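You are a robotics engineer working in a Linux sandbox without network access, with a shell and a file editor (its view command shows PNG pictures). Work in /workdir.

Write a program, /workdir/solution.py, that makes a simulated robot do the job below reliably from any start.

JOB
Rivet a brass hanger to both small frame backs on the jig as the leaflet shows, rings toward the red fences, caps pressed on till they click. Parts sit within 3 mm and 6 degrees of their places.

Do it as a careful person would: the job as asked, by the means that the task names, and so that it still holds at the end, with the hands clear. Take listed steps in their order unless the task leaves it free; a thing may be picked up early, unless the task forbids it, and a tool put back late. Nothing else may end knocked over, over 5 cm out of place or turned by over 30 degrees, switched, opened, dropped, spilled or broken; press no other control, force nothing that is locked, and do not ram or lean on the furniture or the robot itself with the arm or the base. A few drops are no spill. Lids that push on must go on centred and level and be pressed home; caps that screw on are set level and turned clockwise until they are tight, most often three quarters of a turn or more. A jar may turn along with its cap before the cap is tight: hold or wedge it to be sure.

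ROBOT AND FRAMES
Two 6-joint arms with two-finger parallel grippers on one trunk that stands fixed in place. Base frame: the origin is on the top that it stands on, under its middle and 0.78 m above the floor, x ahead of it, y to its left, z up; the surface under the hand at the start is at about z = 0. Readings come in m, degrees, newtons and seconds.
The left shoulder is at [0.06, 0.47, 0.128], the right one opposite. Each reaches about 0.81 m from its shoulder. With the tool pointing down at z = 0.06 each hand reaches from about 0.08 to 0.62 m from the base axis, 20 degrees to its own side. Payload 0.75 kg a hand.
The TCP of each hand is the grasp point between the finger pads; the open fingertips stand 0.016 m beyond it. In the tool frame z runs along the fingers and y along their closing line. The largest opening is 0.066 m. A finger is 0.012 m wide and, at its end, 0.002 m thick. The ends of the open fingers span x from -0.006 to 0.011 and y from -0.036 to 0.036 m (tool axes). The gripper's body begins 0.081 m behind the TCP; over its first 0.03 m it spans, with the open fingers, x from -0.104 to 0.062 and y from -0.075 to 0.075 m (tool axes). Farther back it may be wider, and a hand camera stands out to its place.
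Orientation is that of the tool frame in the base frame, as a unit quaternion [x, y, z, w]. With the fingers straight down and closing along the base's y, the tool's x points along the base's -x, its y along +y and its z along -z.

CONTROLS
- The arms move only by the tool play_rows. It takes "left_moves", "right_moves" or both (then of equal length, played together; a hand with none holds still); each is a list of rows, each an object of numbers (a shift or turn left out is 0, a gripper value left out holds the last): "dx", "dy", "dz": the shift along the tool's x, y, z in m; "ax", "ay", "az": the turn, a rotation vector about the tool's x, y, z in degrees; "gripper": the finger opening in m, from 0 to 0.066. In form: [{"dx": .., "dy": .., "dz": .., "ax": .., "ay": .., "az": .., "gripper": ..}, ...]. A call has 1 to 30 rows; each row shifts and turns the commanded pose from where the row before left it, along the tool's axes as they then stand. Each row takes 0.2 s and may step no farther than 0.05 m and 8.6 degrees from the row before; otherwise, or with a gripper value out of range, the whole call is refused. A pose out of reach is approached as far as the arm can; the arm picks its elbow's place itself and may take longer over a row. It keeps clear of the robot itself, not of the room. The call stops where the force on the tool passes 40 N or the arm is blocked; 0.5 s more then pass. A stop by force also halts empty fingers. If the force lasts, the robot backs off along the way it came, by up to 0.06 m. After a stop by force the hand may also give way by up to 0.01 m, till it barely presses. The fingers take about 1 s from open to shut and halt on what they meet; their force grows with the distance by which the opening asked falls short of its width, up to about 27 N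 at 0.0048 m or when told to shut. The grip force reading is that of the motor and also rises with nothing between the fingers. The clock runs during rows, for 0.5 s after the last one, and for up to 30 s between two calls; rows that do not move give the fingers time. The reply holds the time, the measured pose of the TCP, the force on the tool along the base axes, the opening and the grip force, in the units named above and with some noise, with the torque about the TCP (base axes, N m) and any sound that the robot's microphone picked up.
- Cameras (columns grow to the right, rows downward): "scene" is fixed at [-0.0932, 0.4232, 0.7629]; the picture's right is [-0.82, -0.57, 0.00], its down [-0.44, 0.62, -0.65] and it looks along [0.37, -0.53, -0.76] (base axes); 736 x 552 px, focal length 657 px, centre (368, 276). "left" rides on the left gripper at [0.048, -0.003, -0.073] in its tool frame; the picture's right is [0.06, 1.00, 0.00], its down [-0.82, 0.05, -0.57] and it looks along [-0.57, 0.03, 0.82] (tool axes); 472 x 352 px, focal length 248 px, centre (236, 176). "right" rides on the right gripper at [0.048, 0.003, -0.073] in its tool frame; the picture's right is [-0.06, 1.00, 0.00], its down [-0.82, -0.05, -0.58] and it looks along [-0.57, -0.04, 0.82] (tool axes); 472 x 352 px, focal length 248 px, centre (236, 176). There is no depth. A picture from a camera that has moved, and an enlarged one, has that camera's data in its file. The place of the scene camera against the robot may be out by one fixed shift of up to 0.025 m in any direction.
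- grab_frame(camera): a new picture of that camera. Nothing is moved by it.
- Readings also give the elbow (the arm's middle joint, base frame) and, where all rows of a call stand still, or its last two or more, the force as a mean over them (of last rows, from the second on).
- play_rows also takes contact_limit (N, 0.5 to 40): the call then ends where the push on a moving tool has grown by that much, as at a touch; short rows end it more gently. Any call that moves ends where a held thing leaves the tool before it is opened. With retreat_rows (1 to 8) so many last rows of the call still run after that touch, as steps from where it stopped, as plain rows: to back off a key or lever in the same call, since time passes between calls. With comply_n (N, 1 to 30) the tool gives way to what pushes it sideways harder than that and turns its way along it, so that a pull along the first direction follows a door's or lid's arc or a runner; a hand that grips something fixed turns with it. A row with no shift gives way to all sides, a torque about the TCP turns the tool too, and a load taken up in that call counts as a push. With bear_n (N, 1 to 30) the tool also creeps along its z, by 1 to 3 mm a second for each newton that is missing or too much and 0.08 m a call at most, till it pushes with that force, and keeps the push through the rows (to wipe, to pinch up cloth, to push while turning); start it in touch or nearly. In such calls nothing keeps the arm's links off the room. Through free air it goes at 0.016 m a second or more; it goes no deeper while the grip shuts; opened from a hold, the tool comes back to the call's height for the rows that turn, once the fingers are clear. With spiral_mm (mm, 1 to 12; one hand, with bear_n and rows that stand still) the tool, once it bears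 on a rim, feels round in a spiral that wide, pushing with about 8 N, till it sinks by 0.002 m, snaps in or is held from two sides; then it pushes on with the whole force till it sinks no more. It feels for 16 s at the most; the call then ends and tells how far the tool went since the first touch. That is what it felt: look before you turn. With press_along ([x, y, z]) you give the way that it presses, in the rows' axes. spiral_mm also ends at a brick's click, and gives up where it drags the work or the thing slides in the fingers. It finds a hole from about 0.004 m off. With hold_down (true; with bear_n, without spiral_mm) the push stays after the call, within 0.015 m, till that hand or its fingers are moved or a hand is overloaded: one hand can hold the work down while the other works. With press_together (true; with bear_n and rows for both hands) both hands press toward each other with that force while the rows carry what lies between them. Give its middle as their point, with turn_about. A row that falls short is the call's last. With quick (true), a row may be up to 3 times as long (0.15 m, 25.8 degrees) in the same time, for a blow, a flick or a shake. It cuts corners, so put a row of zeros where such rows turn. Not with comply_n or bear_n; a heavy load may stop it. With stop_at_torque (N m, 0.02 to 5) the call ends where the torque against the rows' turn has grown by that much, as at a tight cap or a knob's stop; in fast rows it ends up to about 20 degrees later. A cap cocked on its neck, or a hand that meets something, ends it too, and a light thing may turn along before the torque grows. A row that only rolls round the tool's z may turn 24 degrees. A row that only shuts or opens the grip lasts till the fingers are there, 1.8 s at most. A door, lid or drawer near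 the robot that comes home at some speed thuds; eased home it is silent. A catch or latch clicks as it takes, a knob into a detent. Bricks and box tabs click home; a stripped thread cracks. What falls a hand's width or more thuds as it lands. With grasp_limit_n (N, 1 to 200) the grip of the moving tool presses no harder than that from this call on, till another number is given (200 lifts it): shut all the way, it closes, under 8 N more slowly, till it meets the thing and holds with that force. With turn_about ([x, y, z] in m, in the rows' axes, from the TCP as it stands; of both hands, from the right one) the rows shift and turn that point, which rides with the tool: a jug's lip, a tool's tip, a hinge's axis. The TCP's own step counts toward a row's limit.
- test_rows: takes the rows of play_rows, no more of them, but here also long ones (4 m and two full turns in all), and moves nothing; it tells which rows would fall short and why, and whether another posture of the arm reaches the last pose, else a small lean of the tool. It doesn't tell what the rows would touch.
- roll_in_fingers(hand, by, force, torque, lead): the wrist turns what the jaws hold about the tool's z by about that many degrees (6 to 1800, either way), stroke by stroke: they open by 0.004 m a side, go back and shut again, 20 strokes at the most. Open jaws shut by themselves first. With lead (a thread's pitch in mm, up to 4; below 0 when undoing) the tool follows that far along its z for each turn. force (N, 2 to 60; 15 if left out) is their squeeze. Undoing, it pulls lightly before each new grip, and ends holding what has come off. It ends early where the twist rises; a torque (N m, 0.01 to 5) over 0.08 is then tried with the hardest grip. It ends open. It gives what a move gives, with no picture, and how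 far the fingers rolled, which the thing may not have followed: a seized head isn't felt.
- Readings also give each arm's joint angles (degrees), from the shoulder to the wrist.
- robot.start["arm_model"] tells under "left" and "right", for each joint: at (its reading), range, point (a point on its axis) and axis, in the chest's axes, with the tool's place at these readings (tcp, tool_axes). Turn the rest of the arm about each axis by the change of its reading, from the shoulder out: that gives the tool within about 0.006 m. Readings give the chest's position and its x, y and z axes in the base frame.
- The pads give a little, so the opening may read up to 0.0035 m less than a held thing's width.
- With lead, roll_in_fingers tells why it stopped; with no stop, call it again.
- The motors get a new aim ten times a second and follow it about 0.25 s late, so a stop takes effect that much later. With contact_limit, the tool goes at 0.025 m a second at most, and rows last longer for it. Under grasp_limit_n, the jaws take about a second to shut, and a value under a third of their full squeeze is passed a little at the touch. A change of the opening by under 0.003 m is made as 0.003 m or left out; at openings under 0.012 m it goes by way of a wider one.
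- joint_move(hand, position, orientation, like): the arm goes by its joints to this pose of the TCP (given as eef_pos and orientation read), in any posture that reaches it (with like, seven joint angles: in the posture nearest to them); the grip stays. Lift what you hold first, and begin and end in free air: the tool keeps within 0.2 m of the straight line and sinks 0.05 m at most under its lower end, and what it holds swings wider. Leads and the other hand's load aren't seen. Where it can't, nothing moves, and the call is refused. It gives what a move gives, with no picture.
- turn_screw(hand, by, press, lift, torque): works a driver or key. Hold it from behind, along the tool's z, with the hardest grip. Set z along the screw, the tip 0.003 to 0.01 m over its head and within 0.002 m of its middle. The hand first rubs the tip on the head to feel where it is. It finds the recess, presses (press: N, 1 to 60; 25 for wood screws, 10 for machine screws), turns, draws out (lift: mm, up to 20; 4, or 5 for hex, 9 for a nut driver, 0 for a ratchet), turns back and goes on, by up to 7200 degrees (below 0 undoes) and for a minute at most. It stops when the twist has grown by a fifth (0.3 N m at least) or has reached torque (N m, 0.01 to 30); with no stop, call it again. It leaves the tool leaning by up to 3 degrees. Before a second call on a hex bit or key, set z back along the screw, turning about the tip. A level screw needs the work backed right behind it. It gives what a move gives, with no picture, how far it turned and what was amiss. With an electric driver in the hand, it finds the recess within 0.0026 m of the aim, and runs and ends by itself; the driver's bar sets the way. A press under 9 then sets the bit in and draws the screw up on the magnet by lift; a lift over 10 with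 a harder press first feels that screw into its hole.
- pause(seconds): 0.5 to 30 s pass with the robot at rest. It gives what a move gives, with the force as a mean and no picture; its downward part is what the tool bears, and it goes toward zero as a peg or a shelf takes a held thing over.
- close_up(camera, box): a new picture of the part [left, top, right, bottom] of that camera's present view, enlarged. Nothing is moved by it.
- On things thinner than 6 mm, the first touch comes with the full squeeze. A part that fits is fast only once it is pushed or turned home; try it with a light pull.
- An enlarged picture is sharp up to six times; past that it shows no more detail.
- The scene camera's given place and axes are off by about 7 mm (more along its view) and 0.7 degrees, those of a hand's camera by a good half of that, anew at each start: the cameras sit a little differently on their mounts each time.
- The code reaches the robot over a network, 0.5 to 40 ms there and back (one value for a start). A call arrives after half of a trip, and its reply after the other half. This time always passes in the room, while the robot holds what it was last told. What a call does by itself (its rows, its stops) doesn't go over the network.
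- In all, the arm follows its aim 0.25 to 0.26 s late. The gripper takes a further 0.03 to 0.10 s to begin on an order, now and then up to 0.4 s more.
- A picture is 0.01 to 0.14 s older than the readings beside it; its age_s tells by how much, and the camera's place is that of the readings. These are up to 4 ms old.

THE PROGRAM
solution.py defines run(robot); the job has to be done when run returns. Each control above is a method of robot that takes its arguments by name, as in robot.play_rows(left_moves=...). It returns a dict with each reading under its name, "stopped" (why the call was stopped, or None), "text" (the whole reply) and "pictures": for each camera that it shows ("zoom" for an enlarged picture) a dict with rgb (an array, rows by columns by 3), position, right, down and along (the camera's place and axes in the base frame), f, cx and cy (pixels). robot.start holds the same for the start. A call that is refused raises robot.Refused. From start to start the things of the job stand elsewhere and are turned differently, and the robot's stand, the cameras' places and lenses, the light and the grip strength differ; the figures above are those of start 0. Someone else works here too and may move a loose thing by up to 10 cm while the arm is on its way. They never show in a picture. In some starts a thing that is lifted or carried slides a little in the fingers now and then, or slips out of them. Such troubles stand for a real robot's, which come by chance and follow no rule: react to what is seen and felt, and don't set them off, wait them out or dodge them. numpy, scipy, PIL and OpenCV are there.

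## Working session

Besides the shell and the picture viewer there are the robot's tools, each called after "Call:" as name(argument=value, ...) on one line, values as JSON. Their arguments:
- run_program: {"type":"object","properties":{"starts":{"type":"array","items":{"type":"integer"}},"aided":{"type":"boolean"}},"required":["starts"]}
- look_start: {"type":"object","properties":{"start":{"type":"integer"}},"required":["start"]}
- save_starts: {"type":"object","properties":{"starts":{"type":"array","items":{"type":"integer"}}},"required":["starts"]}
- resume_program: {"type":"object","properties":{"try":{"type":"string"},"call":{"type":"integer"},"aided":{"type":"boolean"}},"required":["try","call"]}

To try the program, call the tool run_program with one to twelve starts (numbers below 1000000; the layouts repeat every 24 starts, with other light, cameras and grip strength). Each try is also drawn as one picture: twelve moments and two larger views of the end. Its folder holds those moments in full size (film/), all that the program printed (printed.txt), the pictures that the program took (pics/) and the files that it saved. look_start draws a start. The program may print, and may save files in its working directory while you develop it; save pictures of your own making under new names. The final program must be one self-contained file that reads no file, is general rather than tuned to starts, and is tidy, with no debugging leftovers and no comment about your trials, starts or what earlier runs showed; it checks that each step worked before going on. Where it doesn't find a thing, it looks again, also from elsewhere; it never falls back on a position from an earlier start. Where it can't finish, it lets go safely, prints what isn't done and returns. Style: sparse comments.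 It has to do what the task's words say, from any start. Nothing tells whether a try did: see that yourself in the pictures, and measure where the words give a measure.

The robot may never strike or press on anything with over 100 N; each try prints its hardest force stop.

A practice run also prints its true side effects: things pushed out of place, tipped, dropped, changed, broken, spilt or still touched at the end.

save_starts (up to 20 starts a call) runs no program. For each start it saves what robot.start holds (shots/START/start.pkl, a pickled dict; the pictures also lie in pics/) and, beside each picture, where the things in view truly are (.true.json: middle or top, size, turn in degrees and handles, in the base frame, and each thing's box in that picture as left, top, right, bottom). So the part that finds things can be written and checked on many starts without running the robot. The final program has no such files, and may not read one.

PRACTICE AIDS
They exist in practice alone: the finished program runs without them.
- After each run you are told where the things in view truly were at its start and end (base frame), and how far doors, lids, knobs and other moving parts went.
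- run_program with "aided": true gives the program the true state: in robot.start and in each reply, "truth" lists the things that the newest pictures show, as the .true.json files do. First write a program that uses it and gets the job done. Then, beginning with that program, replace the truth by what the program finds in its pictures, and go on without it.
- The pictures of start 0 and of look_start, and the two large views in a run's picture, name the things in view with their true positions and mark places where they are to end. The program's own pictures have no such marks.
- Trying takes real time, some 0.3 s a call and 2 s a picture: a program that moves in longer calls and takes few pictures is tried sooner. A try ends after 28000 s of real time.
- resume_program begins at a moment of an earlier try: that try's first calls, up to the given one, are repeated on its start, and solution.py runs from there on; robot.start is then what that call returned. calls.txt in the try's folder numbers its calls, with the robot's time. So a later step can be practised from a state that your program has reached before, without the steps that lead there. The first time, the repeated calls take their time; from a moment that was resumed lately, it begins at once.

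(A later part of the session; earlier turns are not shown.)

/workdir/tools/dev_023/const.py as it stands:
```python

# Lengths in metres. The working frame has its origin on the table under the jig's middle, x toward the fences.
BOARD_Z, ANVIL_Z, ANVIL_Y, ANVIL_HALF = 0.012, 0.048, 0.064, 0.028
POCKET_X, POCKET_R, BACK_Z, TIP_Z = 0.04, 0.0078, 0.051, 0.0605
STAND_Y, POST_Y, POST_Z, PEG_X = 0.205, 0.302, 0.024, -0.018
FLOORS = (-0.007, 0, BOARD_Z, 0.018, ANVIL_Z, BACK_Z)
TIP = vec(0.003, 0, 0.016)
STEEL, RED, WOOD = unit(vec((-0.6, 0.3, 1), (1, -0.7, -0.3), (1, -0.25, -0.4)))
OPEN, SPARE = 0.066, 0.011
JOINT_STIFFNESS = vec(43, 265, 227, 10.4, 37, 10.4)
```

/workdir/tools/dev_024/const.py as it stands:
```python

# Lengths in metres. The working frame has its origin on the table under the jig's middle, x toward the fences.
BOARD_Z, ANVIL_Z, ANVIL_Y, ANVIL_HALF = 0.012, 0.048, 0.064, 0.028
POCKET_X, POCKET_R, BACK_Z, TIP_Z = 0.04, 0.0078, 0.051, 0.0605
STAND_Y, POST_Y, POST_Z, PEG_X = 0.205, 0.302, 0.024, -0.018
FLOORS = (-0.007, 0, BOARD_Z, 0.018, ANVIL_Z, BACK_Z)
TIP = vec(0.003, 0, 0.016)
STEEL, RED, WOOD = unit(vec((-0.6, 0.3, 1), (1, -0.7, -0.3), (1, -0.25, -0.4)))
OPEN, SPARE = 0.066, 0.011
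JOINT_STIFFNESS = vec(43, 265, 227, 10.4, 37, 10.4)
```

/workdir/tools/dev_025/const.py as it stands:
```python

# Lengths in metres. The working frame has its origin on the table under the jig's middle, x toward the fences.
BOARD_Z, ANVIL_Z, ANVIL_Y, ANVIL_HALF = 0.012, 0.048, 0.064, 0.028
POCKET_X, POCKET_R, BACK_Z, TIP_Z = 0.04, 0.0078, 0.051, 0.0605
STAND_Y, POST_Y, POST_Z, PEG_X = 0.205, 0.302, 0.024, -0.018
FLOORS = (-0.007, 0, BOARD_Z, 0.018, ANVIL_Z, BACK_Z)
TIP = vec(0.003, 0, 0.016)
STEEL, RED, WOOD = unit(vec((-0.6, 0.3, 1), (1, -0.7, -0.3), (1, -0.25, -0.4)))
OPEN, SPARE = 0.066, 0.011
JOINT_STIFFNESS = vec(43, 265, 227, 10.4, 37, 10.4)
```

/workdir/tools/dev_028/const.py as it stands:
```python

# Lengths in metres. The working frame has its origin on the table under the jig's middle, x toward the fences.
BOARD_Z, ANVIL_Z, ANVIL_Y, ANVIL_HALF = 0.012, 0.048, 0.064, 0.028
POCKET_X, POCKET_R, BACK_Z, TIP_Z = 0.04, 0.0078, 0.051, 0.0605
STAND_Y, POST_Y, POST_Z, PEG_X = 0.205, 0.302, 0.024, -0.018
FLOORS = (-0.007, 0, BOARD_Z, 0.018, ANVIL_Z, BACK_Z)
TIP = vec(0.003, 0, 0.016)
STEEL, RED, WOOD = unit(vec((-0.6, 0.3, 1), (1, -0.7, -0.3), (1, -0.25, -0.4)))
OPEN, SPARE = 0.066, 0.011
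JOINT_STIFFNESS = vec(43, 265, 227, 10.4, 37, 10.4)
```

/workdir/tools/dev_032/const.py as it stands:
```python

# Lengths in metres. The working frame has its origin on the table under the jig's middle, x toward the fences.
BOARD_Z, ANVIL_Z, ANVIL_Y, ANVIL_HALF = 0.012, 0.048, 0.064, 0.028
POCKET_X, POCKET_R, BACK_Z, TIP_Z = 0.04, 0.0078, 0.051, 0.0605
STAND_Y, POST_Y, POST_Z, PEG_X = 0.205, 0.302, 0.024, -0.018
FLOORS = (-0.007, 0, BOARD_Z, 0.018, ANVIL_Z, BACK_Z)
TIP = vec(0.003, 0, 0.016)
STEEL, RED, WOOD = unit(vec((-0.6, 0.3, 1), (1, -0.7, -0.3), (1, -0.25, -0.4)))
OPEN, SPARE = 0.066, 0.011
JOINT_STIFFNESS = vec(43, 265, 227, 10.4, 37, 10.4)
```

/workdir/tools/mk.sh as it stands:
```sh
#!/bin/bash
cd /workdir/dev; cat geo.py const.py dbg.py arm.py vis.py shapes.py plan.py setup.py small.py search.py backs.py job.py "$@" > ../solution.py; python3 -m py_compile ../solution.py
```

Call:
run_program(starts=[312,313,314,315,316,317,318,319,320,321,322,323])

```text
start 312: the program ran to its end; ended at 1003 s after 515 calls; force stops 0; side effects: none; picture: runs/032_start312/film.png
truly, at the start (base frame, m): press rivet middle [0.117, 0.177, 0.005], turned 89.0 degrees; small frame back middle [0.285, 0.145, 0.05], turned -90.0 degrees; brass hanger middle [0.284, 0.242, 0.027], turned -90.0 degrees; press rivet middle [0.184, -0.428, 0.005], turned 1.0 degrees; small frame back middle [0.285, -0.265, 0.05], turned 90.0 degrees; brass hanger middle [0.283, -0.362, 0.027], turned -90.0 degrees; rivet cap middle [0.355, 0.085, 0.017], turned -70.0 degrees; rivet cap middle [0.384, -0.259, 0.017], turned 86.0 degrees; riveting jig middle [0.285, -0.06, 0.035], turned -90.0 degrees; riveting board middle [0.285, -0.06, 0.024], turned -90.0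 degrees; riveting leaflet middle [0.54, -0.16, 0.133], turned -90.0 degrees; mortar crumb middle [0.437, 0.209, -0.004], turned -90.0 degrees; rubber stamp middle [0.21, 0.34, 0.039], turned -75.0 degrees; tile shard middle [0.512, 0.117, -0.004], turned -90.0 degrees; tile shard middle [0.391, 0.403, -0.004], turned -90.0 degrees; mortar lump middle [0.445, 0.409, -0.002], turned -90.0 degrees
truly, at the end (base frame, m): small frame back middle [0.284, 0.003, 0.05], turned -89.0 degrees; brass hanger middle [0.341, 0.004, 0.054], turned -89.0 degrees; small frame back middle [0.284, -0.123, 0.05], turned -90.0 degrees; brass hanger middle [0.341, -0.124, 0.054], turned -90.0 degrees; rivet cap middle [0.324, 0.004, 0.058], turned -40.0 degrees; rivet cap middle [0.324, -0.124, 0.058], turned 114.0 degrees; rubber stamp middle [0.21, 0.34, 0.039], turned -75.0 degrees; ink pad middle [0.24, 0.49, 0.008], turned -90.0 degrees; tile shard middle [0.391, 0.403, -0.004], turned -90.0 degrees; mortar lump middle [0.397, 0.474, 0.004], turned -90.0 degrees; wooden caddy middle [0.48, -0.523, 0.033], turned -66.0 degrees; picture hanger middle [0.504, -0.472, 0.016], turned 166.0 degrees; picture hanger middle [0.519, -0.46, 0.017], turned -90.0 degrees; wire spool middle [0.459, -0.592, 0.015], turned -70.0 degrees; picture hanger middle [0.525, -0.48, 0.01], turned -138.0 degrees; wood offcut middle [0.501, -0.564, 0.014], turned -78.0 degrees

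start 313: the program ran to its end; ended at 976 s after 528 calls; force stops 0; side effects: none; picture: runs/032_start313/film.png
truly, at the start (base frame, m): press rivet middle [0.339, 0.313, 0.007], turned -129.0 degrees; small frame back middle [0.285, 0.145, 0.05], turned -90.0 degrees; brass hanger middle [0.284, 0.242, 0.027], turned -90.0 degrees; press rivet middle [0.162, -0.315, 0.019], turned 125.0 degrees; small frame back middle [0.285, -0.265, 0.05], turned 90.0 degrees; brass hanger middle [0.283, -0.362, 0.027], turned -90.0 degrees; rivet cap middle [0.442, 0.225, -0.002], turned 89.0 degrees; riveting jig middle [0.285, -0.06, 0.035], turned -90.0 degrees; riveting board middle [0.285, -0.06, 0.024], turned -90.0 degrees; riveting leaflet middle [0.54, -0.16, 0.133], turned -90.0 degrees; rubber stamp middle [0.21, 0.34, 0.039], turned -75.0 degrees; mortar crumb middle [0.437, 0.202, -0.004], turned -101.0 degrees; tile shard middle [0.512, 0.117, -0.004], turned -90.0 degrees; tile shard middle [0.391, 0.403, -0.004], turned -90.0 degrees; ink pad middle [0.24, 0.49, 0.008], turned -90.0 degrees; mortar lump middle [0.397, 0.474, 0.004], turned -90.0 degrees
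truly, at the end (base frame, m): small frame back middle [0.285, 0.003, 0.05], turned -90.0 degrees; brass hanger middle [0.342, 0.003, 0.054], turned -91.0 degrees; small frame back middle [0.284, -0.124, 0.05], turned -90.0 degrees; brass hanger middle [0.341, -0.125, 0.054], turned -92.0 degrees; rivet cap middle [0.324, 0.003, 0.058], turned 77.0 degrees; rivet cap middle [0.324, -0.124, 0.058], turned -103.0 degrees; rubber stamp middle [0.21, 0.34, 0.039], turned -75.0 degrees; tile shard middle [0.391, 0.403, -0.004], turned -90.0 degrees; wooden caddy middle [0.48, -0.523, 0.033], turned -66.0 degrees; picture hanger middle [0.519, -0.46, 0.017], turned -90.0 degrees; picture hanger middle [0.525, -0.48, 0.01], turned -138.0 degrees; mortar crumb middle [0.437, 0.202, -0.004], turned -101.0 degrees; wood offcut middle [0.501, -0.564, 0.014], turned -78.0 degrees; pencil stub middle [0.537, -0.582, 0.01], turned 119.0 degrees; riveting leaflet middle [0.54, -0.16, 0.133], turned -90.0 degrees; riveting jig middle [0.285, -0.06, 0.035], turned -90.0 degrees

start 314: the program ran to its end; ended at 895 s after 519 calls; force stops 0; side effects: none; picture: runs/032_start314/film.png
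truly, at the start (base frame, m): press rivet middle [0.309, 0.083, 0.019], turned 169.0 degrees; small frame back middle [0.285, 0.145, 0.05], turned -90.0 degrees; brass hanger middle [0.284, 0.242, 0.027], turned -90.0 degrees; press rivet middle [0.173, -0.232, 0.019], turned -21.0 degrees; small frame back middle [0.285, -0.265, 0.05], turned 90.0 degrees; rivet cap middle [0.4, 0.096, 0.017], turned 156.0 degrees; rivet cap middle [0.393, -0.232, 0.017], turned -161.0 degrees; riveting jig middle [0.285, -0.06, 0.035], turned -90.0 degrees; riveting board middle [0.285, -0.06, 0.024], turned -90.0 degrees; riveting leaflet middle [0.54, -0.16, 0.133], turned -90.0 degrees; mortar crumb middle [0.437, 0.209, -0.004], turned -90.0 degrees; rubber stamp middle [0.21, 0.34, 0.039], turned -75.0 degrees; tile shard middle [0.512, 0.117, -0.004], turned -90.0 degrees; tile shard middle [0.391, 0.403, -0.004], turned -90.0 degrees; mortar lump middle [0.397, 0.474, 0.004], turned -90.0 degrees; ink pad middle [0.24, 0.49, 0.008], turned -90.0 degrees
truly, at the end (base frame, m): small frame back middle [0.285, 0.002, 0.05], turned -90.0 degrees; brass hanger middle [0.342, 0.003, 0.054], turned -90.0 degrees; small frame back middle [0.285, -0.123, 0.05], turned -90.0 degrees; brass hanger middle [0.342, -0.123, 0.054], turned -89.0 degrees; rivet cap middle [0.325, 0.003, 0.058], turned 155.0 degrees; rivet cap middle [0.325, -0.123, 0.058], turned -135.0 degrees; rubber stamp middle [0.21, 0.34, 0.039], turned -75.0 degrees; wooden caddy middle [0.48, -0.523, 0.033], turned -66.0 degrees; picture hanger middle [0.519, -0.46, 0.017], turned -90.0 degrees; wire spool middle [0.459, -0.592, 0.015], turned -70.0 degrees; picture hanger middle [0.525, -0.48, 0.01],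 turned -138.0 degrees; wood offcut middle [0.501, -0.564, 0.014], turned -78.0 degrees; pencil stub middle [0.537, -0.582, 0.01], turned 119.0 degrees; riveting leaflet middle [0.54, -0.16, 0.133], turned -90.0 degrees; riveting jig middle [0.285, -0.06, 0.035], turned -90.0 degrees; riveting board middle [0.285, -0.06, 0.024], turned -90.0 degrees

start 315: the program ran to its end; ended at 916 s after 490 calls; force stops 0; side effects: none; picture: runs/032_start315/film.png
truly, at the start (base frame, m): press rivet middle [0.176, 0.218, 0.019], turned 78.0 degrees; small frame back middle [0.285, 0.145, 0.05], turned -90.0 degrees; brass hanger middle [0.284, 0.242, 0.027], turned -90.0 degrees; press rivet middle [0.208, -0.418, 0.007], turned -84.0 degrees; small frame back middle [0.285, -0.265, 0.05], turned 90.0 degrees; brass hanger middle [0.283, -0.362, 0.027], turned -90.0 degrees; rivet cap middle [0.454, 0.124, 0.0], turned 76.0 degrees; rivet cap middle [0.403, -0.273, 0.017], turned 106.0 degrees; riveting jig middle [0.285, -0.06, 0.035], turned -90.0 degrees; riveting board middle [0.285, -0.06, 0.024], turned -90.0 degrees; riveting leaflet middle [0.54, -0.16, 0.133], turned -90.0 degrees; mortar crumb middle [0.437, 0.209, -0.004], turned -90.0 degrees; rubber stamp middle [0.21, 0.34, 0.039], turned -75.0 degrees; tile shard middle [0.512, 0.117, -0.004], turned -90.0 degrees; tile shard middle [0.391, 0.403, -0.004], turned -90.0 degrees; mortar lump middle [0.397, 0.474, 0.004], turned -90.0 degrees
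truly, at the end (base frame, m): small frame back middle [0.284, 0.005, 0.05], turned -90.0 degrees; brass hanger middle [0.341, 0.004, 0.054], turned -90.0 degrees; small frame back middle [0.285, -0.123, 0.05], turned -90.0 degrees; brass hanger middle [0.341, -0.124, 0.054], turned -89.0 degrees; rivet cap middle [0.324, 0.004, 0.058], turned 56.0 degrees; rivet cap middle [0.325, -0.124, 0.058], turned 121.0 degrees; rubber stamp middle [0.21, 0.34, 0.039], turned -75.0 degrees; ink pad middle [0.24, 0.49, 0.008], turned -90.0 degrees; tile shard middle [0.391, 0.403, -0.004], turned -90.0 degrees; mortar lump middle [0.445, 0.409, -0.002], turned -90.0 degrees; wooden caddy middle [0.48, -0.523, 0.033], turned -66.0 degrees; picture hanger ring middle [0.506, -0.457, 0.02], turned to 26.2 degrees (shut 0.0, open 100.0); picture hanger middle [0.519, -0.46, 0.017], turned -90.0 degrees; picture hanger middle [0.525, -0.48, 0.01], turned -138.0 degrees; mortar crumb middle [0.437, 0.209, -0.004], turned -90.0 degrees; wood offcut middle [0.501, -0.564, 0.014], turned -78.0 degrees
truly, parts that move: picture hanger ring turns from 0 (shut) to 100 (open) degrees: 26.2 at the start, 26.2 to 26.2 on the way, 26.2 at the end
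the rivet's tip is not to be seen

start 316: the program ran to its end; ended at 829 s after 461 calls; force stops 0; side effects: none; picture: runs/032_start316/film.png
truly, at the start (base frame, m): press rivet middle [0.149, 0.245, 0.019], turned -111.0 degrees; small frame back middle [0.285, 0.145, 0.05], turned -90.0 degrees; brass hanger middle [0.284, 0.242, 0.027], turned -90.0 degrees; press rivet middle [0.273, -0.461, 0.007], turned -125.0 degrees; small frame back middle [0.285, -0.265, 0.05], turned 90.0 degrees; brass hanger middle [0.283, -0.362, 0.027], turned -90.0 degrees; rivet cap middle [0.416, -0.029, 0.017], turned -6.0 degrees; rivet cap middle [0.412, -0.253, 0.017], turned -10.0 degrees; riveting jig middle [0.285, -0.06, 0.035], turned -90.0 degrees; riveting board middle [0.285, -0.06, 0.024], turned -90.0 degrees; riveting leaflet middle [0.54, -0.16, 0.133], turned -90.0 degrees; mortar crumb middle [0.437, 0.209, -0.004], turned -90.0 degrees; rubber stamp middle [0.21, 0.34, 0.039], turned -75.0 degrees; tile shard middle [0.512, 0.117, -0.004], turned -90.0 degrees; tile shard middle [0.391, 0.403, -0.004], turned -90.0 degrees; mortar lump middle [0.397, 0.474, 0.004], turned -90.0 degrees
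truly, at the end (base frame, m): small frame back middle [0.285, 0.002, 0.05], turned -89.0 degrees; brass hanger middle [0.342, 0.003, 0.054], turned -90.0 degrees; small frame back middle [0.285, -0.123, 0.05], turned -90.0 degrees; brass hanger middle [0.342, -0.124, 0.054], turned -90.0 degrees; rivet cap middle [0.325, 0.003, 0.058], turned 83.0 degrees; rivet cap middle [0.325, -0.123, 0.058], turned -101.0 degrees; rubber stamp middle [0.21, 0.34, 0.039], turned -75.0 degrees; ink pad middle [0.24, 0.49, 0.008], turned -90.0 degrees; tile shard middle [0.391, 0.403, -0.004], turned -90.0 degrees; mortar lump middle [0.397, 0.474, 0.004], turned -90.0 degrees; wooden caddy middle [0.48, -0.523, 0.033], turned -66.0 degrees; picture hanger middle [0.519, -0.46, 0.017], turned -90.0 degrees; wire spool middle [0.459, -0.592, 0.015], turned -70.0 degrees; picture hanger middle [0.525, -0.48, 0.01], turned -138.0 degrees; mortar crumb middle [0.437, 0.209, -0.004], turned -90.0 degrees; pencil stub middle [0.537, -0.582, 0.01], turned 119.0 degrees

start 317: the program ran to its end; ended at 818 s after 465 calls; force stops 0; side effects: none; picture: runs/032_start317/film.png
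truly, at the start (base frame, m): press rivet middle [0.2, 0.205, 0.019], turned -170.0 degrees; small frame back middle [0.285, 0.145, 0.05], turned -90.0 degrees; brass hanger middle [0.284, 0.242, 0.027], turned -90.0 degrees; press rivet middle [0.135, -0.163, 0.007], turned 107.0 degrees; small frame back middle [0.285, -0.265, 0.05], turned 90.0 degrees; rivet cap middle [0.395, 0.147, 0.017], turned 37.0 degrees; rivet cap middle [0.395, -0.305, 0.017], turned -115.0 degrees; riveting jig middle [0.285, -0.06, 0.035], turned -90.0 degrees; riveting board middle [0.285, -0.06, 0.024], turned -90.0 degrees; riveting leaflet middle [0.54, -0.16, 0.133], turned -90.0 degrees; mortar crumb middle [0.437, 0.209, -0.004], turned -90.0 degrees; tile shard middle [0.512, 0.117, -0.004], turned -90.0 degrees; tile shard middle [0.391, 0.403, -0.004], turned -90.0 degrees; mortar lump middle [0.397, 0.474, 0.004], turned -90.0 degrees; ink pad middle [0.24, 0.49, 0.008], turned -90.0 degrees
truly, at the end (base frame, m): small frame back middle [0.284, 0.003, 0.05], turned -89.0 degrees; brass hanger middle [0.341, 0.003, 0.054], turned -91.0 degrees; small frame back middle [0.284, -0.123, 0.05], turned -91.0 degrees; brass hanger middle [0.341, -0.124, 0.054], turned -90.0 degrees; rivet cap middle [0.325, 0.004, 0.058], turned 23.0 degrees; rivet cap middle [0.324, -0.124, 0.058], turned -100.0 degrees; wooden caddy middle [0.48, -0.523, 0.033], turned -66.0 degrees; picture hanger middle [0.519, -0.46, 0.017], turned -90.0 degrees; wire spool middle [0.459, -0.592, 0.015], turned -70.0 degrees; picture hanger middle [0.525, -0.48, 0.01], turned -138.0 degrees; wood offcut middle [0.501, -0.564, 0.014], turned -78.0 degrees; pencil stub middle [0.537, -0.582, 0.01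], turned 119.0 degrees; riveting leaflet middle [0.54, -0.16, 0.133], turned -90.0 degrees; riveting jig middle [0.285, -0.06, 0.035], turned -90.0 degrees; riveting board middle [0.285, -0.06, 0.024], turned -90.0 degrees; picture hanger middle [0.625, -0.417, 0.002], turned -146.0 degrees

start 318: the program ran to its end; ended at 924 s after 506 calls; force stops 0; side effects: none; picture: runs/032_start318/film.png
truly, at the start (base frame, m): press rivet middle [0.283, 0.3, 0.005], turned 92.0 degrees; small frame back middle [0.285, 0.145, 0.05], turned -90.0 degrees; brass hanger middle [0.284, 0.242, 0.027], turned -90.0 degrees; small frame back middle [0.285, -0.265, 0.05], turned 90.0 degrees; brass hanger middle [0.283, -0.362, 0.027], turned -90.0 degrees; rivet cap middle [0.39, 0.143, 0.017], turned 68.0 degrees; rivet cap middle [0.401, -0.299, 0.017], turned 128.0 degrees; riveting jig middle [0.285, -0.06, 0.035], turned -90.0 degrees; riveting board middle [0.285, -0.06, 0.024], turned -90.0 degrees; riveting leaflet middle [0.54, -0.16, 0.133], turned -90.0 degrees; rubber stamp middle [0.21, 0.34, 0.039], turned -75.0 degrees; mortar crumb middle [0.437, 0.209, -0.004], turned -90.0 degrees; tile shard middle [0.512, 0.117, -0.004], turned -90.0 degrees; tile shard middle [0.391, 0.403, -0.004], turned -90.0 degrees; ink pad middle [0.24, 0.49, 0.008], turned -90.0 degrees; mortar lump middle [0.538, 0.439, 0.011], turned -90.0 degrees
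truly, at the end (base frame, m): small frame back middle [0.284, 0.004, 0.05], turned -89.0 degrees; brass hanger middle [0.34, 0.004, 0.054], turned -90.0 degrees; small frame back middle [0.284, -0.123, 0.05], turned -90.0 degrees; brass hanger middle [0.341, -0.124, 0.054], turned -92.0 degrees; rivet cap middle [0.324, 0.004, 0.058], turned 55.0 degrees; rivet cap middle [0.324, -0.124, 0.058], turned 126.0 degrees; rubber stamp middle [0.21, 0.34, 0.039], turned -75.0 degrees; tile shard middle [0.391, 0.403, -0.004], turned -90.0 degrees; wooden caddy middle [0.48, -0.523, 0.033], turned -66.0 degrees; picture hanger middle [0.519, -0.46, 0.017], turned -90.0 degrees; wire spool middle [0.459, -0.592, 0.015], turned -70.0 degrees; wood offcut middle [0.501, -0.564, 0.014], turned -78.0 degrees; pencil stub middle [0.537, -0.582, 0.01], turned 119.0 degrees; riveting leaflet middle [0.54, -0.16, 0.133], turned -90.0 degrees; riveting jig middle [0.285, -0.06, 0.035], turned -90.0 degrees; riveting board middle [0.285, -0.06, 0.024], turned -90.0 degrees
the fingers missed the rivet

start 319: the program ran to its end; ended at 944 s after 532 calls; force stops 0; side effects: none; picture: runs/032_start319/film.png
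truly, at the start (base frame, m): press rivet middle [0.197, 0.021, 0.019], turned 74.0 degrees; small frame back middle [0.335, 0.145, 0.05], turned -90.0 degrees; brass hanger middle [0.334, 0.242, 0.027], turned -90.0 degrees; press rivet middle [0.201, -0.099, 0.019], turned -51.0 degrees; small frame back middle [0.335, -0.265, 0.05], turned 90.0 degrees; brass hanger middle [0.333, -0.362, 0.027], turned -90.0 degrees; rivet cap middle [0.484, 0.087, 0.005], turned -95.0 degrees; rivet cap middle [0.405, -0.208, 0.017], turned 82.0 degrees; riveting jig middle [0.335, -0.06, 0.035], turned -90.0 degrees; riveting board middle [0.335, -0.06, 0.024], turned -90.0 degrees; riveting leaflet middle [0.59, -0.16, 0.133], turned -90.0 degrees; mortar crumb middle [0.487, 0.209, -0.004], turned -90.0 degrees; rubber stamp middle [0.26, 0.34, 0.039], turned -75.0 degrees; tile shard middle [0.562, 0.117, -0.004], turned -90.0 degrees; tile shard middle [0.441, 0.403, -0.004], turned -90.0 degrees; ink pad middle [0.29, 0.49, 0.008], turned -90.0 degrees
truly, at the end (base frame, m): small frame back middle [0.334, 0.006, 0.05], turned -89.0 degrees; brass hanger middle [0.391, 0.008, 0.054], turned -83.0 degrees; small frame back middle [0.335, -0.124, 0.05], turned -88.0 degrees; brass hanger middle [0.391, -0.123, 0.054], turned -89.0 degrees; rivet cap middle [0.375, 0.005, 0.058], turned -171.0 degrees; rivet cap middle [0.374, -0.123, 0.058], turned 52.0 degrees; rubber stamp middle [0.26, 0.34, 0.039], turned -75.0 degrees; ink pad middle [0.29, 0.49, 0.008], turned -90.0 degrees; tile shard middle [0.441, 0.403, -0.004], turned -90.0 degrees; split rivet middle [0.453, -0.5, 0.012], turned -124.0 degrees; mortar lump middle [0.447, 0.474, 0.004], turned -90.0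 degrees; split rivet middle [0.464, -0.516, 0.014], turned -159.0 degrees; split rivet middle [0.471, -0.511, 0.01], turned 130.0 degrees; split rivet middle [0.475, -0.514, 0.012], turned 130.0 degrees; mortar lump middle [0.495, 0.409, -0.002], turned -90.0 degrees; wooden caddy middle [0.53, -0.523, 0.033], turned -66.0 degrees

start 320: the program ran to its end; ended at 805 s after 444 calls; force stops 0; side effects: none; picture: runs/032_start320/film.png
truly, at the start (base frame, m): press rivet middle [0.149, 0.204, 0.019], turned 95.0 degrees; small frame back middle [0.285, 0.145, 0.05], turned -90.0 degrees; brass hanger middle [0.284, 0.242, 0.027], turned -90.0 degrees; press rivet middle [0.151, -0.068, 0.019], turned 25.0 degrees; small frame back middle [0.285, -0.265, 0.05], turned 90.0 degrees; brass hanger middle [0.283, -0.362, 0.027], turned -90.0 degrees; rivet cap middle [0.434, 0.151, 0.005], turned 130.0 degrees; rivet cap middle [0.402, -0.327, 0.017], turned -118.0 degrees; riveting jig middle [0.285, -0.06, 0.035], turned -90.0 degrees; riveting board middle [0.285, -0.06, 0.024], turned -90.0 degrees; mortar crumb middle [0.437, 0.209, -0.004], turned -90.0 degrees; riveting leaflet middle [0.54, -0.16, 0.133], turned -90.0 degrees; rubber stamp middle [0.21, 0.34, 0.039], turned -75.0 degrees; tile shard middle [0.391, 0.403, -0.004], turned -90.0 degrees; tile shard middle [0.512, 0.117, -0.004], turned -90.0 degrees; mortar lump middle [0.397, 0.474, 0.004], turned -90.0 degrees
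truly, at the end (base frame, m): small frame back middle [0.284, 0.003, 0.05], turned -90.0 degrees; brass hanger middle [0.341, 0.004, 0.054], turned -91.0 degrees; small frame back middle [0.284, -0.124, 0.05], turned -90.0 degrees; brass hanger middle [0.341, -0.124, 0.054], turned -91.0 degrees; rivet cap middle [0.325, 0.004, 0.058], turned -110.0 degrees; rivet cap middle [0.324, -0.124, 0.058], turned -121.0 degrees; rubber stamp middle [0.21, 0.34, 0.039], turned -75.0 degrees; ink pad middle [0.24, 0.49, 0.008], turned -90.0 degrees; tile shard middle [0.391, 0.403, -0.004], turned -90.0 degrees; wooden caddy middle [0.48, -0.523, 0.033], turned -66.0 degrees; picture hanger middle [0.519, -0.46, 0.017], turned -90.0 degrees; picture hanger middle [0.525, -0.48, 0.01], turned -138.0 degrees; wood offcut middle [0.501, -0.564, 0.014], turned -78.0 degrees; pencil stub middle [0.537, -0.582, 0.01], turned 119.0 degrees; riveting leaflet middle [0.54, -0.16, 0.133], turned -90.0 degrees; riveting jig middle [0.285, -0.06, 0.035], turned -90.0 degrees

start 321: the program ran to its end; ended at 1026 s after 536 calls; force stops 0; side effects: none; picture: runs/032_start321/film.png
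truly, at the start (base frame, m): press rivet middle [0.372, 0.306, 0.005], turned 63.0 degrees; small frame back middle [0.335, 0.145, 0.05], turned -90.0 degrees; brass hanger middle [0.334, 0.242, 0.027], turned -90.0 degrees; press rivet middle [0.283, -0.432, 0.007], turned 12.0 degrees; small frame back middle [0.335, -0.265, 0.05], turned 90.0 degrees; brass hanger middle [0.333, -0.362, 0.027], turned -90.0 degrees; rivet cap middle [0.456, 0.198, 0.017], turned -79.0 degrees; rivet cap middle [0.467, -0.282, 0.017], turned -5.0 degrees; riveting jig middle [0.335, -0.06, 0.035], turned -90.0 degrees; riveting board middle [0.335, -0.06, 0.024], turned -90.0 degrees; riveting leaflet middle [0.59, -0.16, 0.133], turned -90.0 degrees; rubber stamp middle [0.26, 0.34, 0.039], turned -75.0 degrees; tile shard middle [0.562, 0.117, -0.004], turned -90.0 degrees; tile shard middle [0.441, 0.403, -0.004], turned -90.0 degrees; ink pad middle [0.29, 0.49, 0.008], turned -90.0 degrees; mortar lump middle [0.495, 0.409, -0.002], turned -90.0 degrees
truly, at the end (base frame, m): small frame back middle [0.334, 0.004, 0.05], turned -89.0 degrees; brass hanger middle [0.39, 0.005, 0.054], turned -89.0 degrees; small frame back middle [0.334, -0.123, 0.05], turned -90.0 degrees; brass hanger middle [0.391, -0.123, 0.054], turned -90.0 degrees; rivet cap middle [0.374, 0.004, 0.058], turned -83.0 degrees; rivet cap middle [0.374, -0.124, 0.058], turned -110.0 degrees; rubber stamp middle [0.26, 0.34, 0.039], turned -75.0 degrees; ink pad middle [0.29, 0.49, 0.008], turned -90.0 degrees; tile shard middle [0.441, 0.403, -0.004], turned -90.0 degrees; mortar lump middle [0.447, 0.474, 0.004], turned -90.0 degrees; mortar lump middle [0.495, 0.409, -0.002], turned -90.0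 degrees; wooden caddy middle [0.53, -0.523, 0.033], turned -66.0 degrees; picture hanger middle [0.55, -0.447, 0.013], turned 147.0 degrees; wire spool middle [0.509, -0.592, 0.015], turned -70.0 degrees; picture hanger middle [0.569, -0.46, 0.017], turned -90.0 degrees; nail punch middle [0.553, -0.529, 0.012], turned 25.0 degrees

start 322: the program ran to its end; ended at 811 s after 465 calls; force stops 0; side effects: none; picture: runs/032_start322/film.png
truly, at the start (base frame, m): press rivet middle [0.343, 0.24, 0.019], turned -6.0 degrees; small frame back middle [0.285, 0.145, 0.05], turned -90.0 degrees; brass hanger middle [0.284, 0.242, 0.027], turned -90.0 degrees; press rivet middle [0.146, -0.091, 0.019], turned 131.0 degrees; small frame back middle [0.285, -0.265, 0.05], turned 90.0 degrees; brass hanger middle [0.283, -0.362, 0.027], turned -90.0 degrees; rivet cap middle [0.382, 0.206, 0.017], turned 50.0 degrees; rivet cap middle [0.37, -0.362, 0.017], turned -90.0 degrees; riveting jig middle [0.285, -0.06, 0.035], turned -90.0 degrees; riveting board middle [0.285, -0.06, 0.024], turned -90.0 degrees; rubber stamp middle [0.21, 0.34, 0.039], turned -75.0 degrees; riveting leaflet middle [0.54, -0.16, 0.133], turned -90.0 degrees; tile shard middle [0.391, 0.403, -0.004], turned -90.0 degrees; mortar crumb middle [0.437, 0.209, -0.004], turned -90.0 degrees; mortar lump middle [0.445, 0.409, -0.002], turned -90.0 degrees; tile shard middle [0.512, 0.117, -0.004], turned -90.0 degrees
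truly, at the end (base frame, m): small frame back middle [0.285, 0.002, 0.05], turned -89.0 degrees; brass hanger middle [0.342, 0.004, 0.054], turned -90.0 degrees; small frame back middle [0.285, -0.123, 0.05], turned -90.0 degrees; brass hanger middle [0.342, -0.124, 0.054], turned -88.0 degrees; rivet cap middle [0.325, 0.003, 0.058], turned 35.0 degrees; rivet cap middle [0.326, -0.124, 0.058], turned -44.0 degrees; rubber stamp middle [0.21, 0.34, 0.039], turned -75.0 degrees; tile shard middle [0.391, 0.403, -0.004], turned -90.0 degrees; wooden caddy middle [0.48, -0.523, 0.033], turned -66.0 degrees; picture hanger middle [0.504, -0.472, 0.016], turned 166.0 degrees; picture hanger middle [0.519, -0.46, 0.017], turned -90.0 degrees; picture hanger middle [0.525, -0.48, 0.01], turned -138.0 degrees; riveting leaflet middle [0.54, -0.16, 0.133], turned -90.0 degrees; pencil stub middle [0.537, -0.582, 0.01], turned 119.0 degrees; riveting jig middle [0.285, -0.06, 0.035], turned -90.0 degrees; riveting board middle [0.285, -0.06, 0.024], turned -90.0 degrees

start 323: the program ran to its end; ended at 1157 s after 600 calls; force stops 0; side effects: none; picture: runs/032_start323/film.png
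truly, at the start (base frame, m): press rivet middle [0.154, 0.317, 0.005], turned 0.0 degrees; small frame back middle [0.285, 0.145, 0.05], turned -90.0 degrees; brass hanger middle [0.284, 0.242, 0.027], turned -90.0 degrees; press rivet middle [0.186, -0.269, 0.019], turned 96.0 degrees; small frame back middle [0.285, -0.265, 0.05], turned 90.0 degrees; brass hanger middle [0.283, -0.362, 0.027], turned -90.0 degrees; rivet cap middle [0.44, 0.263, -0.002], turned 116.0 degrees; rivet cap middle [0.351, -0.204, 0.017], turned -102.0 degrees; riveting jig middle [0.285, -0.06, 0.035], turned -90.0 degrees; riveting board middle [0.285, -0.06, 0.024], turned -90.0 degrees; riveting leaflet middle [0.54, -0.16, 0.133], turned -90.0 degrees; rubber stamp middle [0.21, 0.34, 0.039], turned -75.0 degrees; mortar crumb middle [0.437, 0.209, -0.004], turned -90.0 degrees; tile shard middle [0.512, 0.117, -0.004], turned -90.0 degrees; tile shard middle [0.391, 0.403, -0.004], turned -90.0 degrees; ink pad middle [0.24, 0.49, 0.008], turned -90.0 degrees
truly, at the end (base frame, m): small frame back middle [0.285, 0.003, 0.05], turned -90.0 degrees; brass hanger middle [0.341, 0.003, 0.054], turned -91.0 degrees; small frame back middle [0.284, -0.122, 0.05], turned -91.0 degrees; brass hanger middle [0.341, -0.124, 0.054], turned -93.0 degrees; rivet cap middle [0.325, 0.003, 0.058], turned -3.0 degrees; rivet cap middle [0.324, -0.124, 0.058], turned -136.0 degrees; rubber stamp middle [0.21, 0.34, 0.039], turned -75.0 degrees; ink pad middle [0.24, 0.49, 0.008], turned -90.0 degrees; wooden caddy middle [0.48, -0.523, 0.033], turned -66.0 degrees; picture hanger middle [0.519, -0.46, 0.017], turned -90.0 degrees; wire spool middle [0.459, -0.592, 0.015], turned -70.0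 degrees; wood offcut middle [0.501, -0.564, 0.014], turned -78.0 degrees; pencil stub middle [0.537, -0.582, 0.01], turned 119.0 degrees; riveting leaflet middle [0.54, -0.16, 0.133], turned -90.0 degrees; riveting jig middle [0.285, -0.06, 0.035], turned -90.0 degrees; riveting board middle [0.285, -0.06, 0.024], turned -90.0 degrees
```

```bash
cd /workdir; cmp solution.py tools/final_032.py && echo same; ls runs/032_start319; cat runs/032_start319/printed.txt; tail -n 175 runs/032_start319/calls.txt | cut -c1-110 | awk '{printf "%s | ", $0} NR%2==0{print ""}' | head -100; ls runs/032_start319/pics/*.png | tail -50 | xargs -n1 basename | tr '\n' ' '
```

```text
same
calls.txt
film
film.png
pics
printed.txt
solution.py
358 653.1 s play_rows | 359 653.2 s close_up | 
360 653.7 s test_rows | 361 660.5 s play_rows | 
362 667.0 s play_rows | 363 667.8 s play_rows | 
364 667.8 s test_rows | 365 669.4 s play_rows | 
366 669.5 s test_rows | 367 671.0 s play_rows | 
368 671.0 s close_up | 369 671.4 s test_rows | 
370 677.9 s play_rows | 371 678.0 s test_rows | 
372 681.2 s play_rows | 373 681.2 s close_up | 
374 681.5 s test_rows | 375 685.1 s play_rows | 
376 685.1 s close_up | 377 687.4 s play_rows | 
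378 689.5 s play_rows | 379 691.1 s play_rows | 
380 693.0 s play_rows | 381 693.0 s close_up | 
382 695.3 s play_rows | 383 695.4 s close_up | 
384 695.8 s test_rows | 385 700.3 s play_rows | 
386 700.4 s close_up | 387 700.4 s close_up | 
388 702.5 s play_rows | 389 704.3 s play_rows | 
390 706.1 s play_rows | 391 707.8 s play_rows | 
392 709.6 s play_rows | 393 711.5 s play_rows | 
394 711.6 s close_up | 395 713.1 s play_rows | 
396 714.9 s play_rows | 397 715.1 s test_rows | 
398 718.9 s play_rows | 399 718.9 s close_up | 
400 719.2 s test_rows | 401 723.1 s play_rows | 
402 723.1 s close_up | 403 724.4 s test_rows | 
404 729.5 s play_rows | 405 729.5 s close_up | 
406 729.6 s close_up | 407 733.9 s close_up | 
408 734.4 s test_rows | 409 741.0 s play_rows | 
410 741.0 s close_up | 411 747.7 s test_rows | 
412 751.7 s play_rows | 413 751.7 s close_up | 
414 753.5 s play_rows | 415 755.2 s play_rows | 
416 756.8 s play_rows | 417 758.8 s play_rows | 
418 758.8 s close_up | 419 760.6 s play_rows | 
420 760.7 s close_up | 421 761.4 s test_rows | 
422 765.7 s play_rows | 423 765.8 s close_up | 
424 765.8 s close_up | 425 767.9 s play_rows | 
426 769.7 s play_rows | 427 771.4 s play_rows | 
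428 773.2 s play_rows | 429 774.9 s play_rows | 
430 776.7 s play_rows | 431 778.6 s play_rows | 
432 778.7 s close_up | 433 780.1 s play_rows | 
434 781.9 s play_rows | 435 782.1 s test_rows | 
436 786.1 s play_rows | 437 786.1 s close_up | 
438 786.3 s test_rows | 439 790.2 s play_rows | 
440 790.3 s close_up | 441 790.5 s test_rows | 
442 792.5 s play_rows | 443 794.3 s play_rows | 
444 796.0 s play_rows | 445 797.6 s play_rows | 
446 798.9 s play_rows | 447 800.3 s play_rows | 
448 802.2 s play_rows | 449 802.3 s test_rows | 
450 804.3 s play_rows | 451 804.3 s close_up | 
452 805.3 s test_rows | 453 809.7 s play_rows | 
454 809.8 s test_rows | 455 813.3 s play_rows | 
456 813.4 s close_up | 457 813.4 s close_up | 
458 818.6 s close_up | 459 818.9 s close_up | 
460 819.1 s close_up | 461 819.2 s close_up | 
462 819.5 s close_up | 463 820.3 s test_rows | 
464 826.8 s play_rows | 465 827.6 s play_rows | 
466 827.6 s close_up | 467 833.6 s test_rows | 
468 840.1 s play_rows | 469 842.3 s play_rows | 
470 842.3 s close_up | 471 844.1 s play_rows | 
472 845.7 s play_rows | 473 847.4 s play_rows | 
474 847.5 s close_up | 475 849.3 s play_rows | 
476 849.4 s close_up | 477 850.3 s test_rows | 
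478 856.1 s play_rows | 479 856.1 s close_up | 
480 856.2 s close_up | 481 858.3 s play_rows | 
482 860.0 s play_rows | 483 861.8 s play_rows | 
484 863.5 s play_rows | 485 865.3 s play_rows | 
486 867.0 s play_rows | 487 868.8 s play_rows | 
488 870.5 s play_rows | 489 872.5 s play_rows | 
490 872.5 s close_up | 491 874.0 s play_rows | 
492 875.8 s play_rows | 493 876.0 s test_rows | 
494 879.5 s play_rows | 495 879.6 s close_up | 
496 879.8 s test_rows | 497 883.7 s play_rows | 
498 883.7 s close_up | 499 884.6 s test_rows | 
500 890.5 s play_rows | 501 892.3 s play_rows | 
502 894.1 s play_rows | 503 895.8 s play_rows | 
504 897.4 s play_rows | 505 898.7 s play_rows | 
506 900.1 s play_rows | 507 901.4 s play_rows | 
508 902.8 s play_rows | 509 904.1 s play_rows | 
510 905.5 s play_rows | 511 906.8 s play_rows | 
512 909.0 s play_rows | 513 909.1 s test_rows | 
514 912.4 s play_rows | 515 912.5 s close_up | 
516 913.0 s test_rows | 517 916.5 s play_rows | 
518 918.3 s play_rows | 519 920.1 s play_rows | 
520 921.8 s play_rows | 521 923.6 s play_rows | 
522 925.3 s play_rows | 523 926.9 s play_rows | 
524 928.2 s play_rows | 525 929.6 s play_rows | 
526 931.0 s play_rows | 527 933.1 s play_rows | 
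528 933.2 s test_rows | 529 936.8 s play_rows | 
530 936.8 s close_up | 531 937.0 s test_rows | 
532 943.6 s play_rows | 373_zoom.png 378_zoom.png 381_zoom.png 386_zoom.png 388_zoom.png 391_zoom.png 393_zoom.png 400_zoom.png 405_zoom.png 415_zoom.png 420_zoom.png 423_zoom.png 428_zoom.png 430_zoom.png 433_zoom.png 434_zoom.png 442_zoom.png 447_zoom.png 450_zoom.png 453_zoom.png 454_zoom.png 455_zoom.png 459_zoom.png 462_zoom.png 467_zoom.png 469_zoom.png 472_zoom.png 473_zoom.png 481_zoom.png 487_zoom.png 490_zoom.png 501_zoom.png 506_zoom.png 507_zoom.png 508_zoom.png 509_zoom.png 510_zoom.png 511_zoom.png 512_zoom.png 517_zoom.png 521_zoom.png 525_zoom.png 527_zoom.png 530_zoom.png 531_zoom.png 542_zoom.png 547_zoom.png 550_zoom.png 567_zoom.png 583_zoom.png 
```

View /workdir/runs/032_start319/film.png

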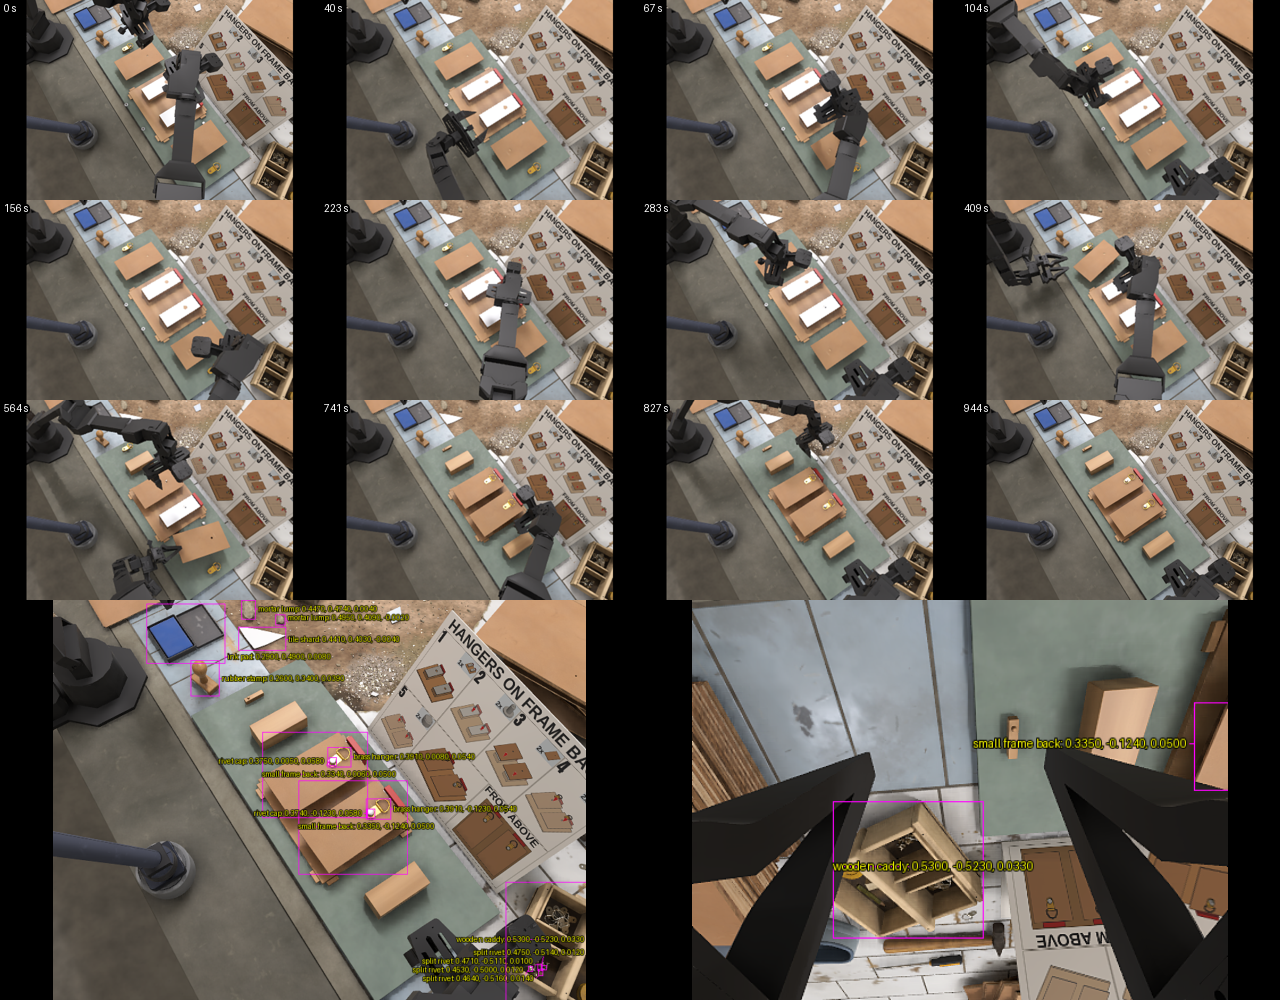

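```bash
cd /workdir && cat > tools/pics.py <<'E'
import sys,glob,cv2,numpy as np
from PIL import Image
run=sys.argv[1]; want=list(map(int,sys.argv[2:]))
calls=[int(l.split()[0]) for l in open(f'/workdir/runs/{run}/calls.txt') if l.split()[-1] in('close_up','grab_frame')]
files=[f for f in sorted(glob.glob(f'/workdir/runs/{run}/pics/*.png'),key=lambda f:int(f.split('/')[-1].split('_')[0])) if '/000_' not in f]
print(len(calls),len(files)); P=dict(zip(calls[::-1],files[::-1]))
ims=[]
for n in want:
    im=cv2.resize(np.array(Image.open(P[n]).convert('RGB')),(420,313),interpolation=cv2.INTER_AREA)
    cv2.putText(im,str(n),(5,22),0,0.8,(0,255,255),2); ims.append(im); print(n,P[n])
ims+=[np.zeros_like(ims[0])]*(-len(ims)%3)
Image.fromarray(np.vstack([np.hstack(ims[i:i+3]) for i in range(0,len(ims),3)])).save('/tmp/a.png')
E
python3 tools/pics.py 032_start319 359 368 373 479 490 495 498 515 530
```

```text
172 172
359 /workdir/runs/032_start319/pics/405_zoom.png
368 /workdir/runs/032_start319/pics/415_zoom.png
373 /workdir/runs/032_start319/pics/420_zoom.png
479 /workdir/runs/032_start319/pics/530_zoom.png
490 /workdir/runs/032_start319/pics/542_zoom.png
495 /workdir/runs/032_start319/pics/547_zoom.png
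498 /workdir/runs/032_start319/pics/550_zoom.png
515 /workdir/runs/032_start319/pics/567_zoom.png
530 /workdir/runs/032_start319/pics/583_zoom.png
```

View /tmp/a.png

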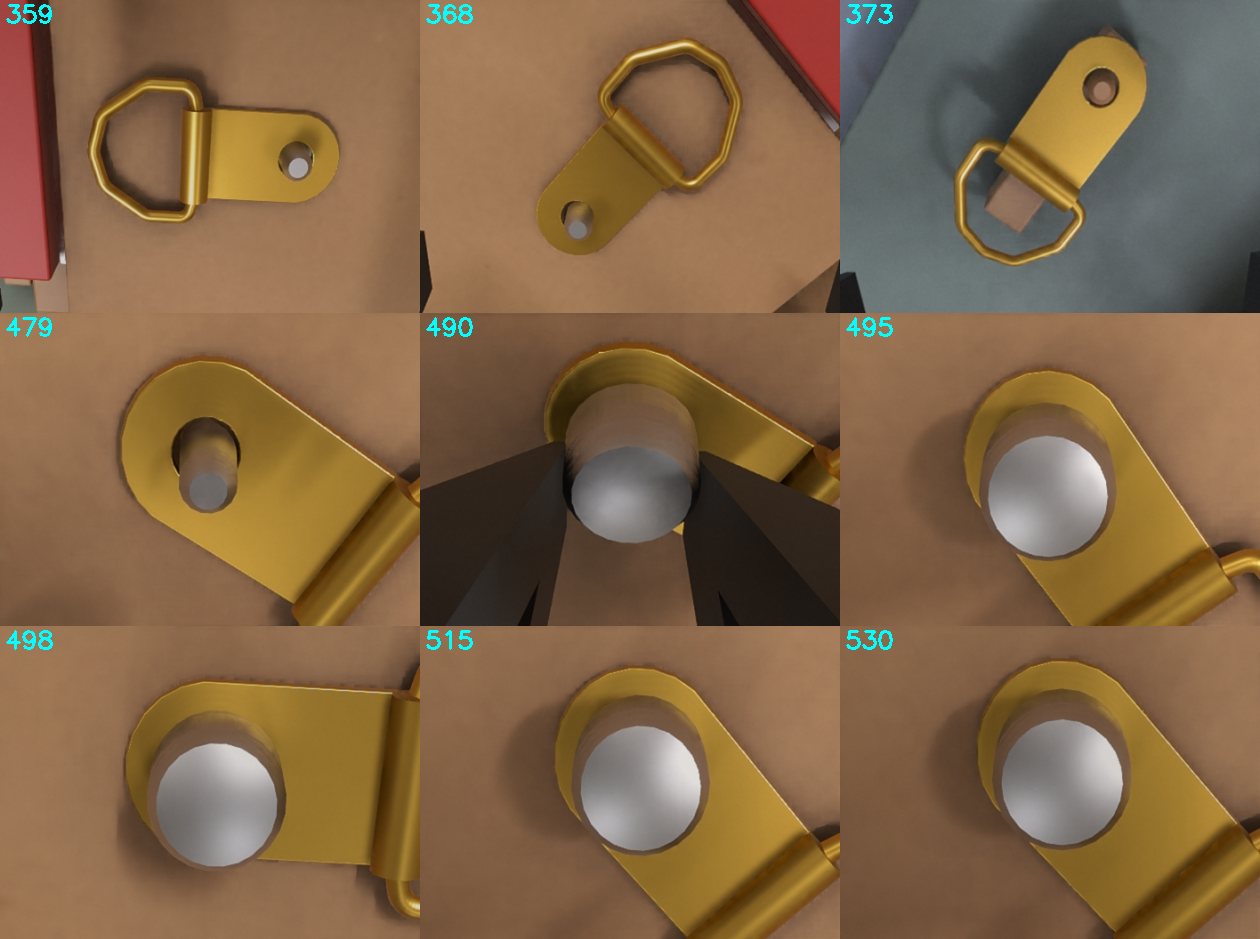

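```bash
cd /workdir && tools/mk.sh
```

```text
(no output)
```

Call:
run_program(starts=[319], aided=true)

```text
start 319: the program ran to its end; ended at 1026 s after 618 calls; force stops 0; side effects: none; picture: runs/033_start319/film.png
truly, at the start (base frame, m): press rivet middle [0.197, 0.021, 0.019], turned 74.0 degrees; small frame back middle [0.335, 0.145, 0.05], turned -90.0 degrees; brass hanger middle [0.334, 0.242, 0.027], turned -90.0 degrees; press rivet middle [0.201, -0.099, 0.019], turned -51.0 degrees; small frame back middle [0.335, -0.265, 0.05], turned 90.0 degrees; brass hanger middle [0.333, -0.362, 0.027], turned -90.0 degrees; rivet cap middle [0.484, 0.087, 0.005], turned -95.0 degrees; rivet cap middle [0.405, -0.208, 0.017], turned 82.0 degrees; riveting jig middle [0.335, -0.06, 0.035], turned -90.0 degrees; riveting board middle [0.335, -0.06, 0.024], turned -90.0 degrees; riveting leaflet middle [0.59, -0.16, 0.133], turned -90.0 degrees; mortar crumb middle [0.487, 0.209, -0.004], turned -90.0 degrees; rubber stamp middle [0.26, 0.34, 0.039], turned -75.0 degrees; tile shard middle [0.562, 0.117, -0.004], turned -90.0 degrees; tile shard middle [0.441, 0.403, -0.004], turned -90.0 degrees; ink pad middle [0.29, 0.49, 0.008], turned -90.0 degrees
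truly, at the end (base frame, m): small frame back middle [0.333, 0.006, 0.05], turned -90.0 degrees; brass hanger middle [0.389, 0.011, 0.054], turned -72.0 degrees; small frame back middle [0.333, -0.123, 0.05], turned -90.0 degrees; brass hanger middle [0.39, -0.124, 0.054], turned -90.0 degrees; rivet cap middle [0.374, 0.005, 0.058], turned -177.0 degrees; rivet cap middle [0.374, -0.123, 0.058], turned 51.0 degrees; rubber stamp middle [0.26, 0.34, 0.039], turned -75.0 degrees; ink pad middle [0.29, 0.49, 0.008], turned -90.0 degrees; tile shard middle [0.441, 0.403, -0.004], turned -90.0 degrees; split rivet middle [0.453, -0.5, 0.012], turned -124.0 degrees; mortar lump middle [0.447, 0.474, 0.004], turned -90.0 degrees; split rivet middle [0.464, -0.516, 0.014], turned -159.0 degrees; split rivet middle [0.471, -0.511, 0.01], turned 130.0 degrees; split rivet middle [0.475, -0.514, 0.012], turned 130.0 degrees; mortar lump middle [0.495, 0.409, -0.002], turned -90.0 degrees; wooden caddy middle [0.53, -0.523, 0.033], turned -66.0 degrees
```

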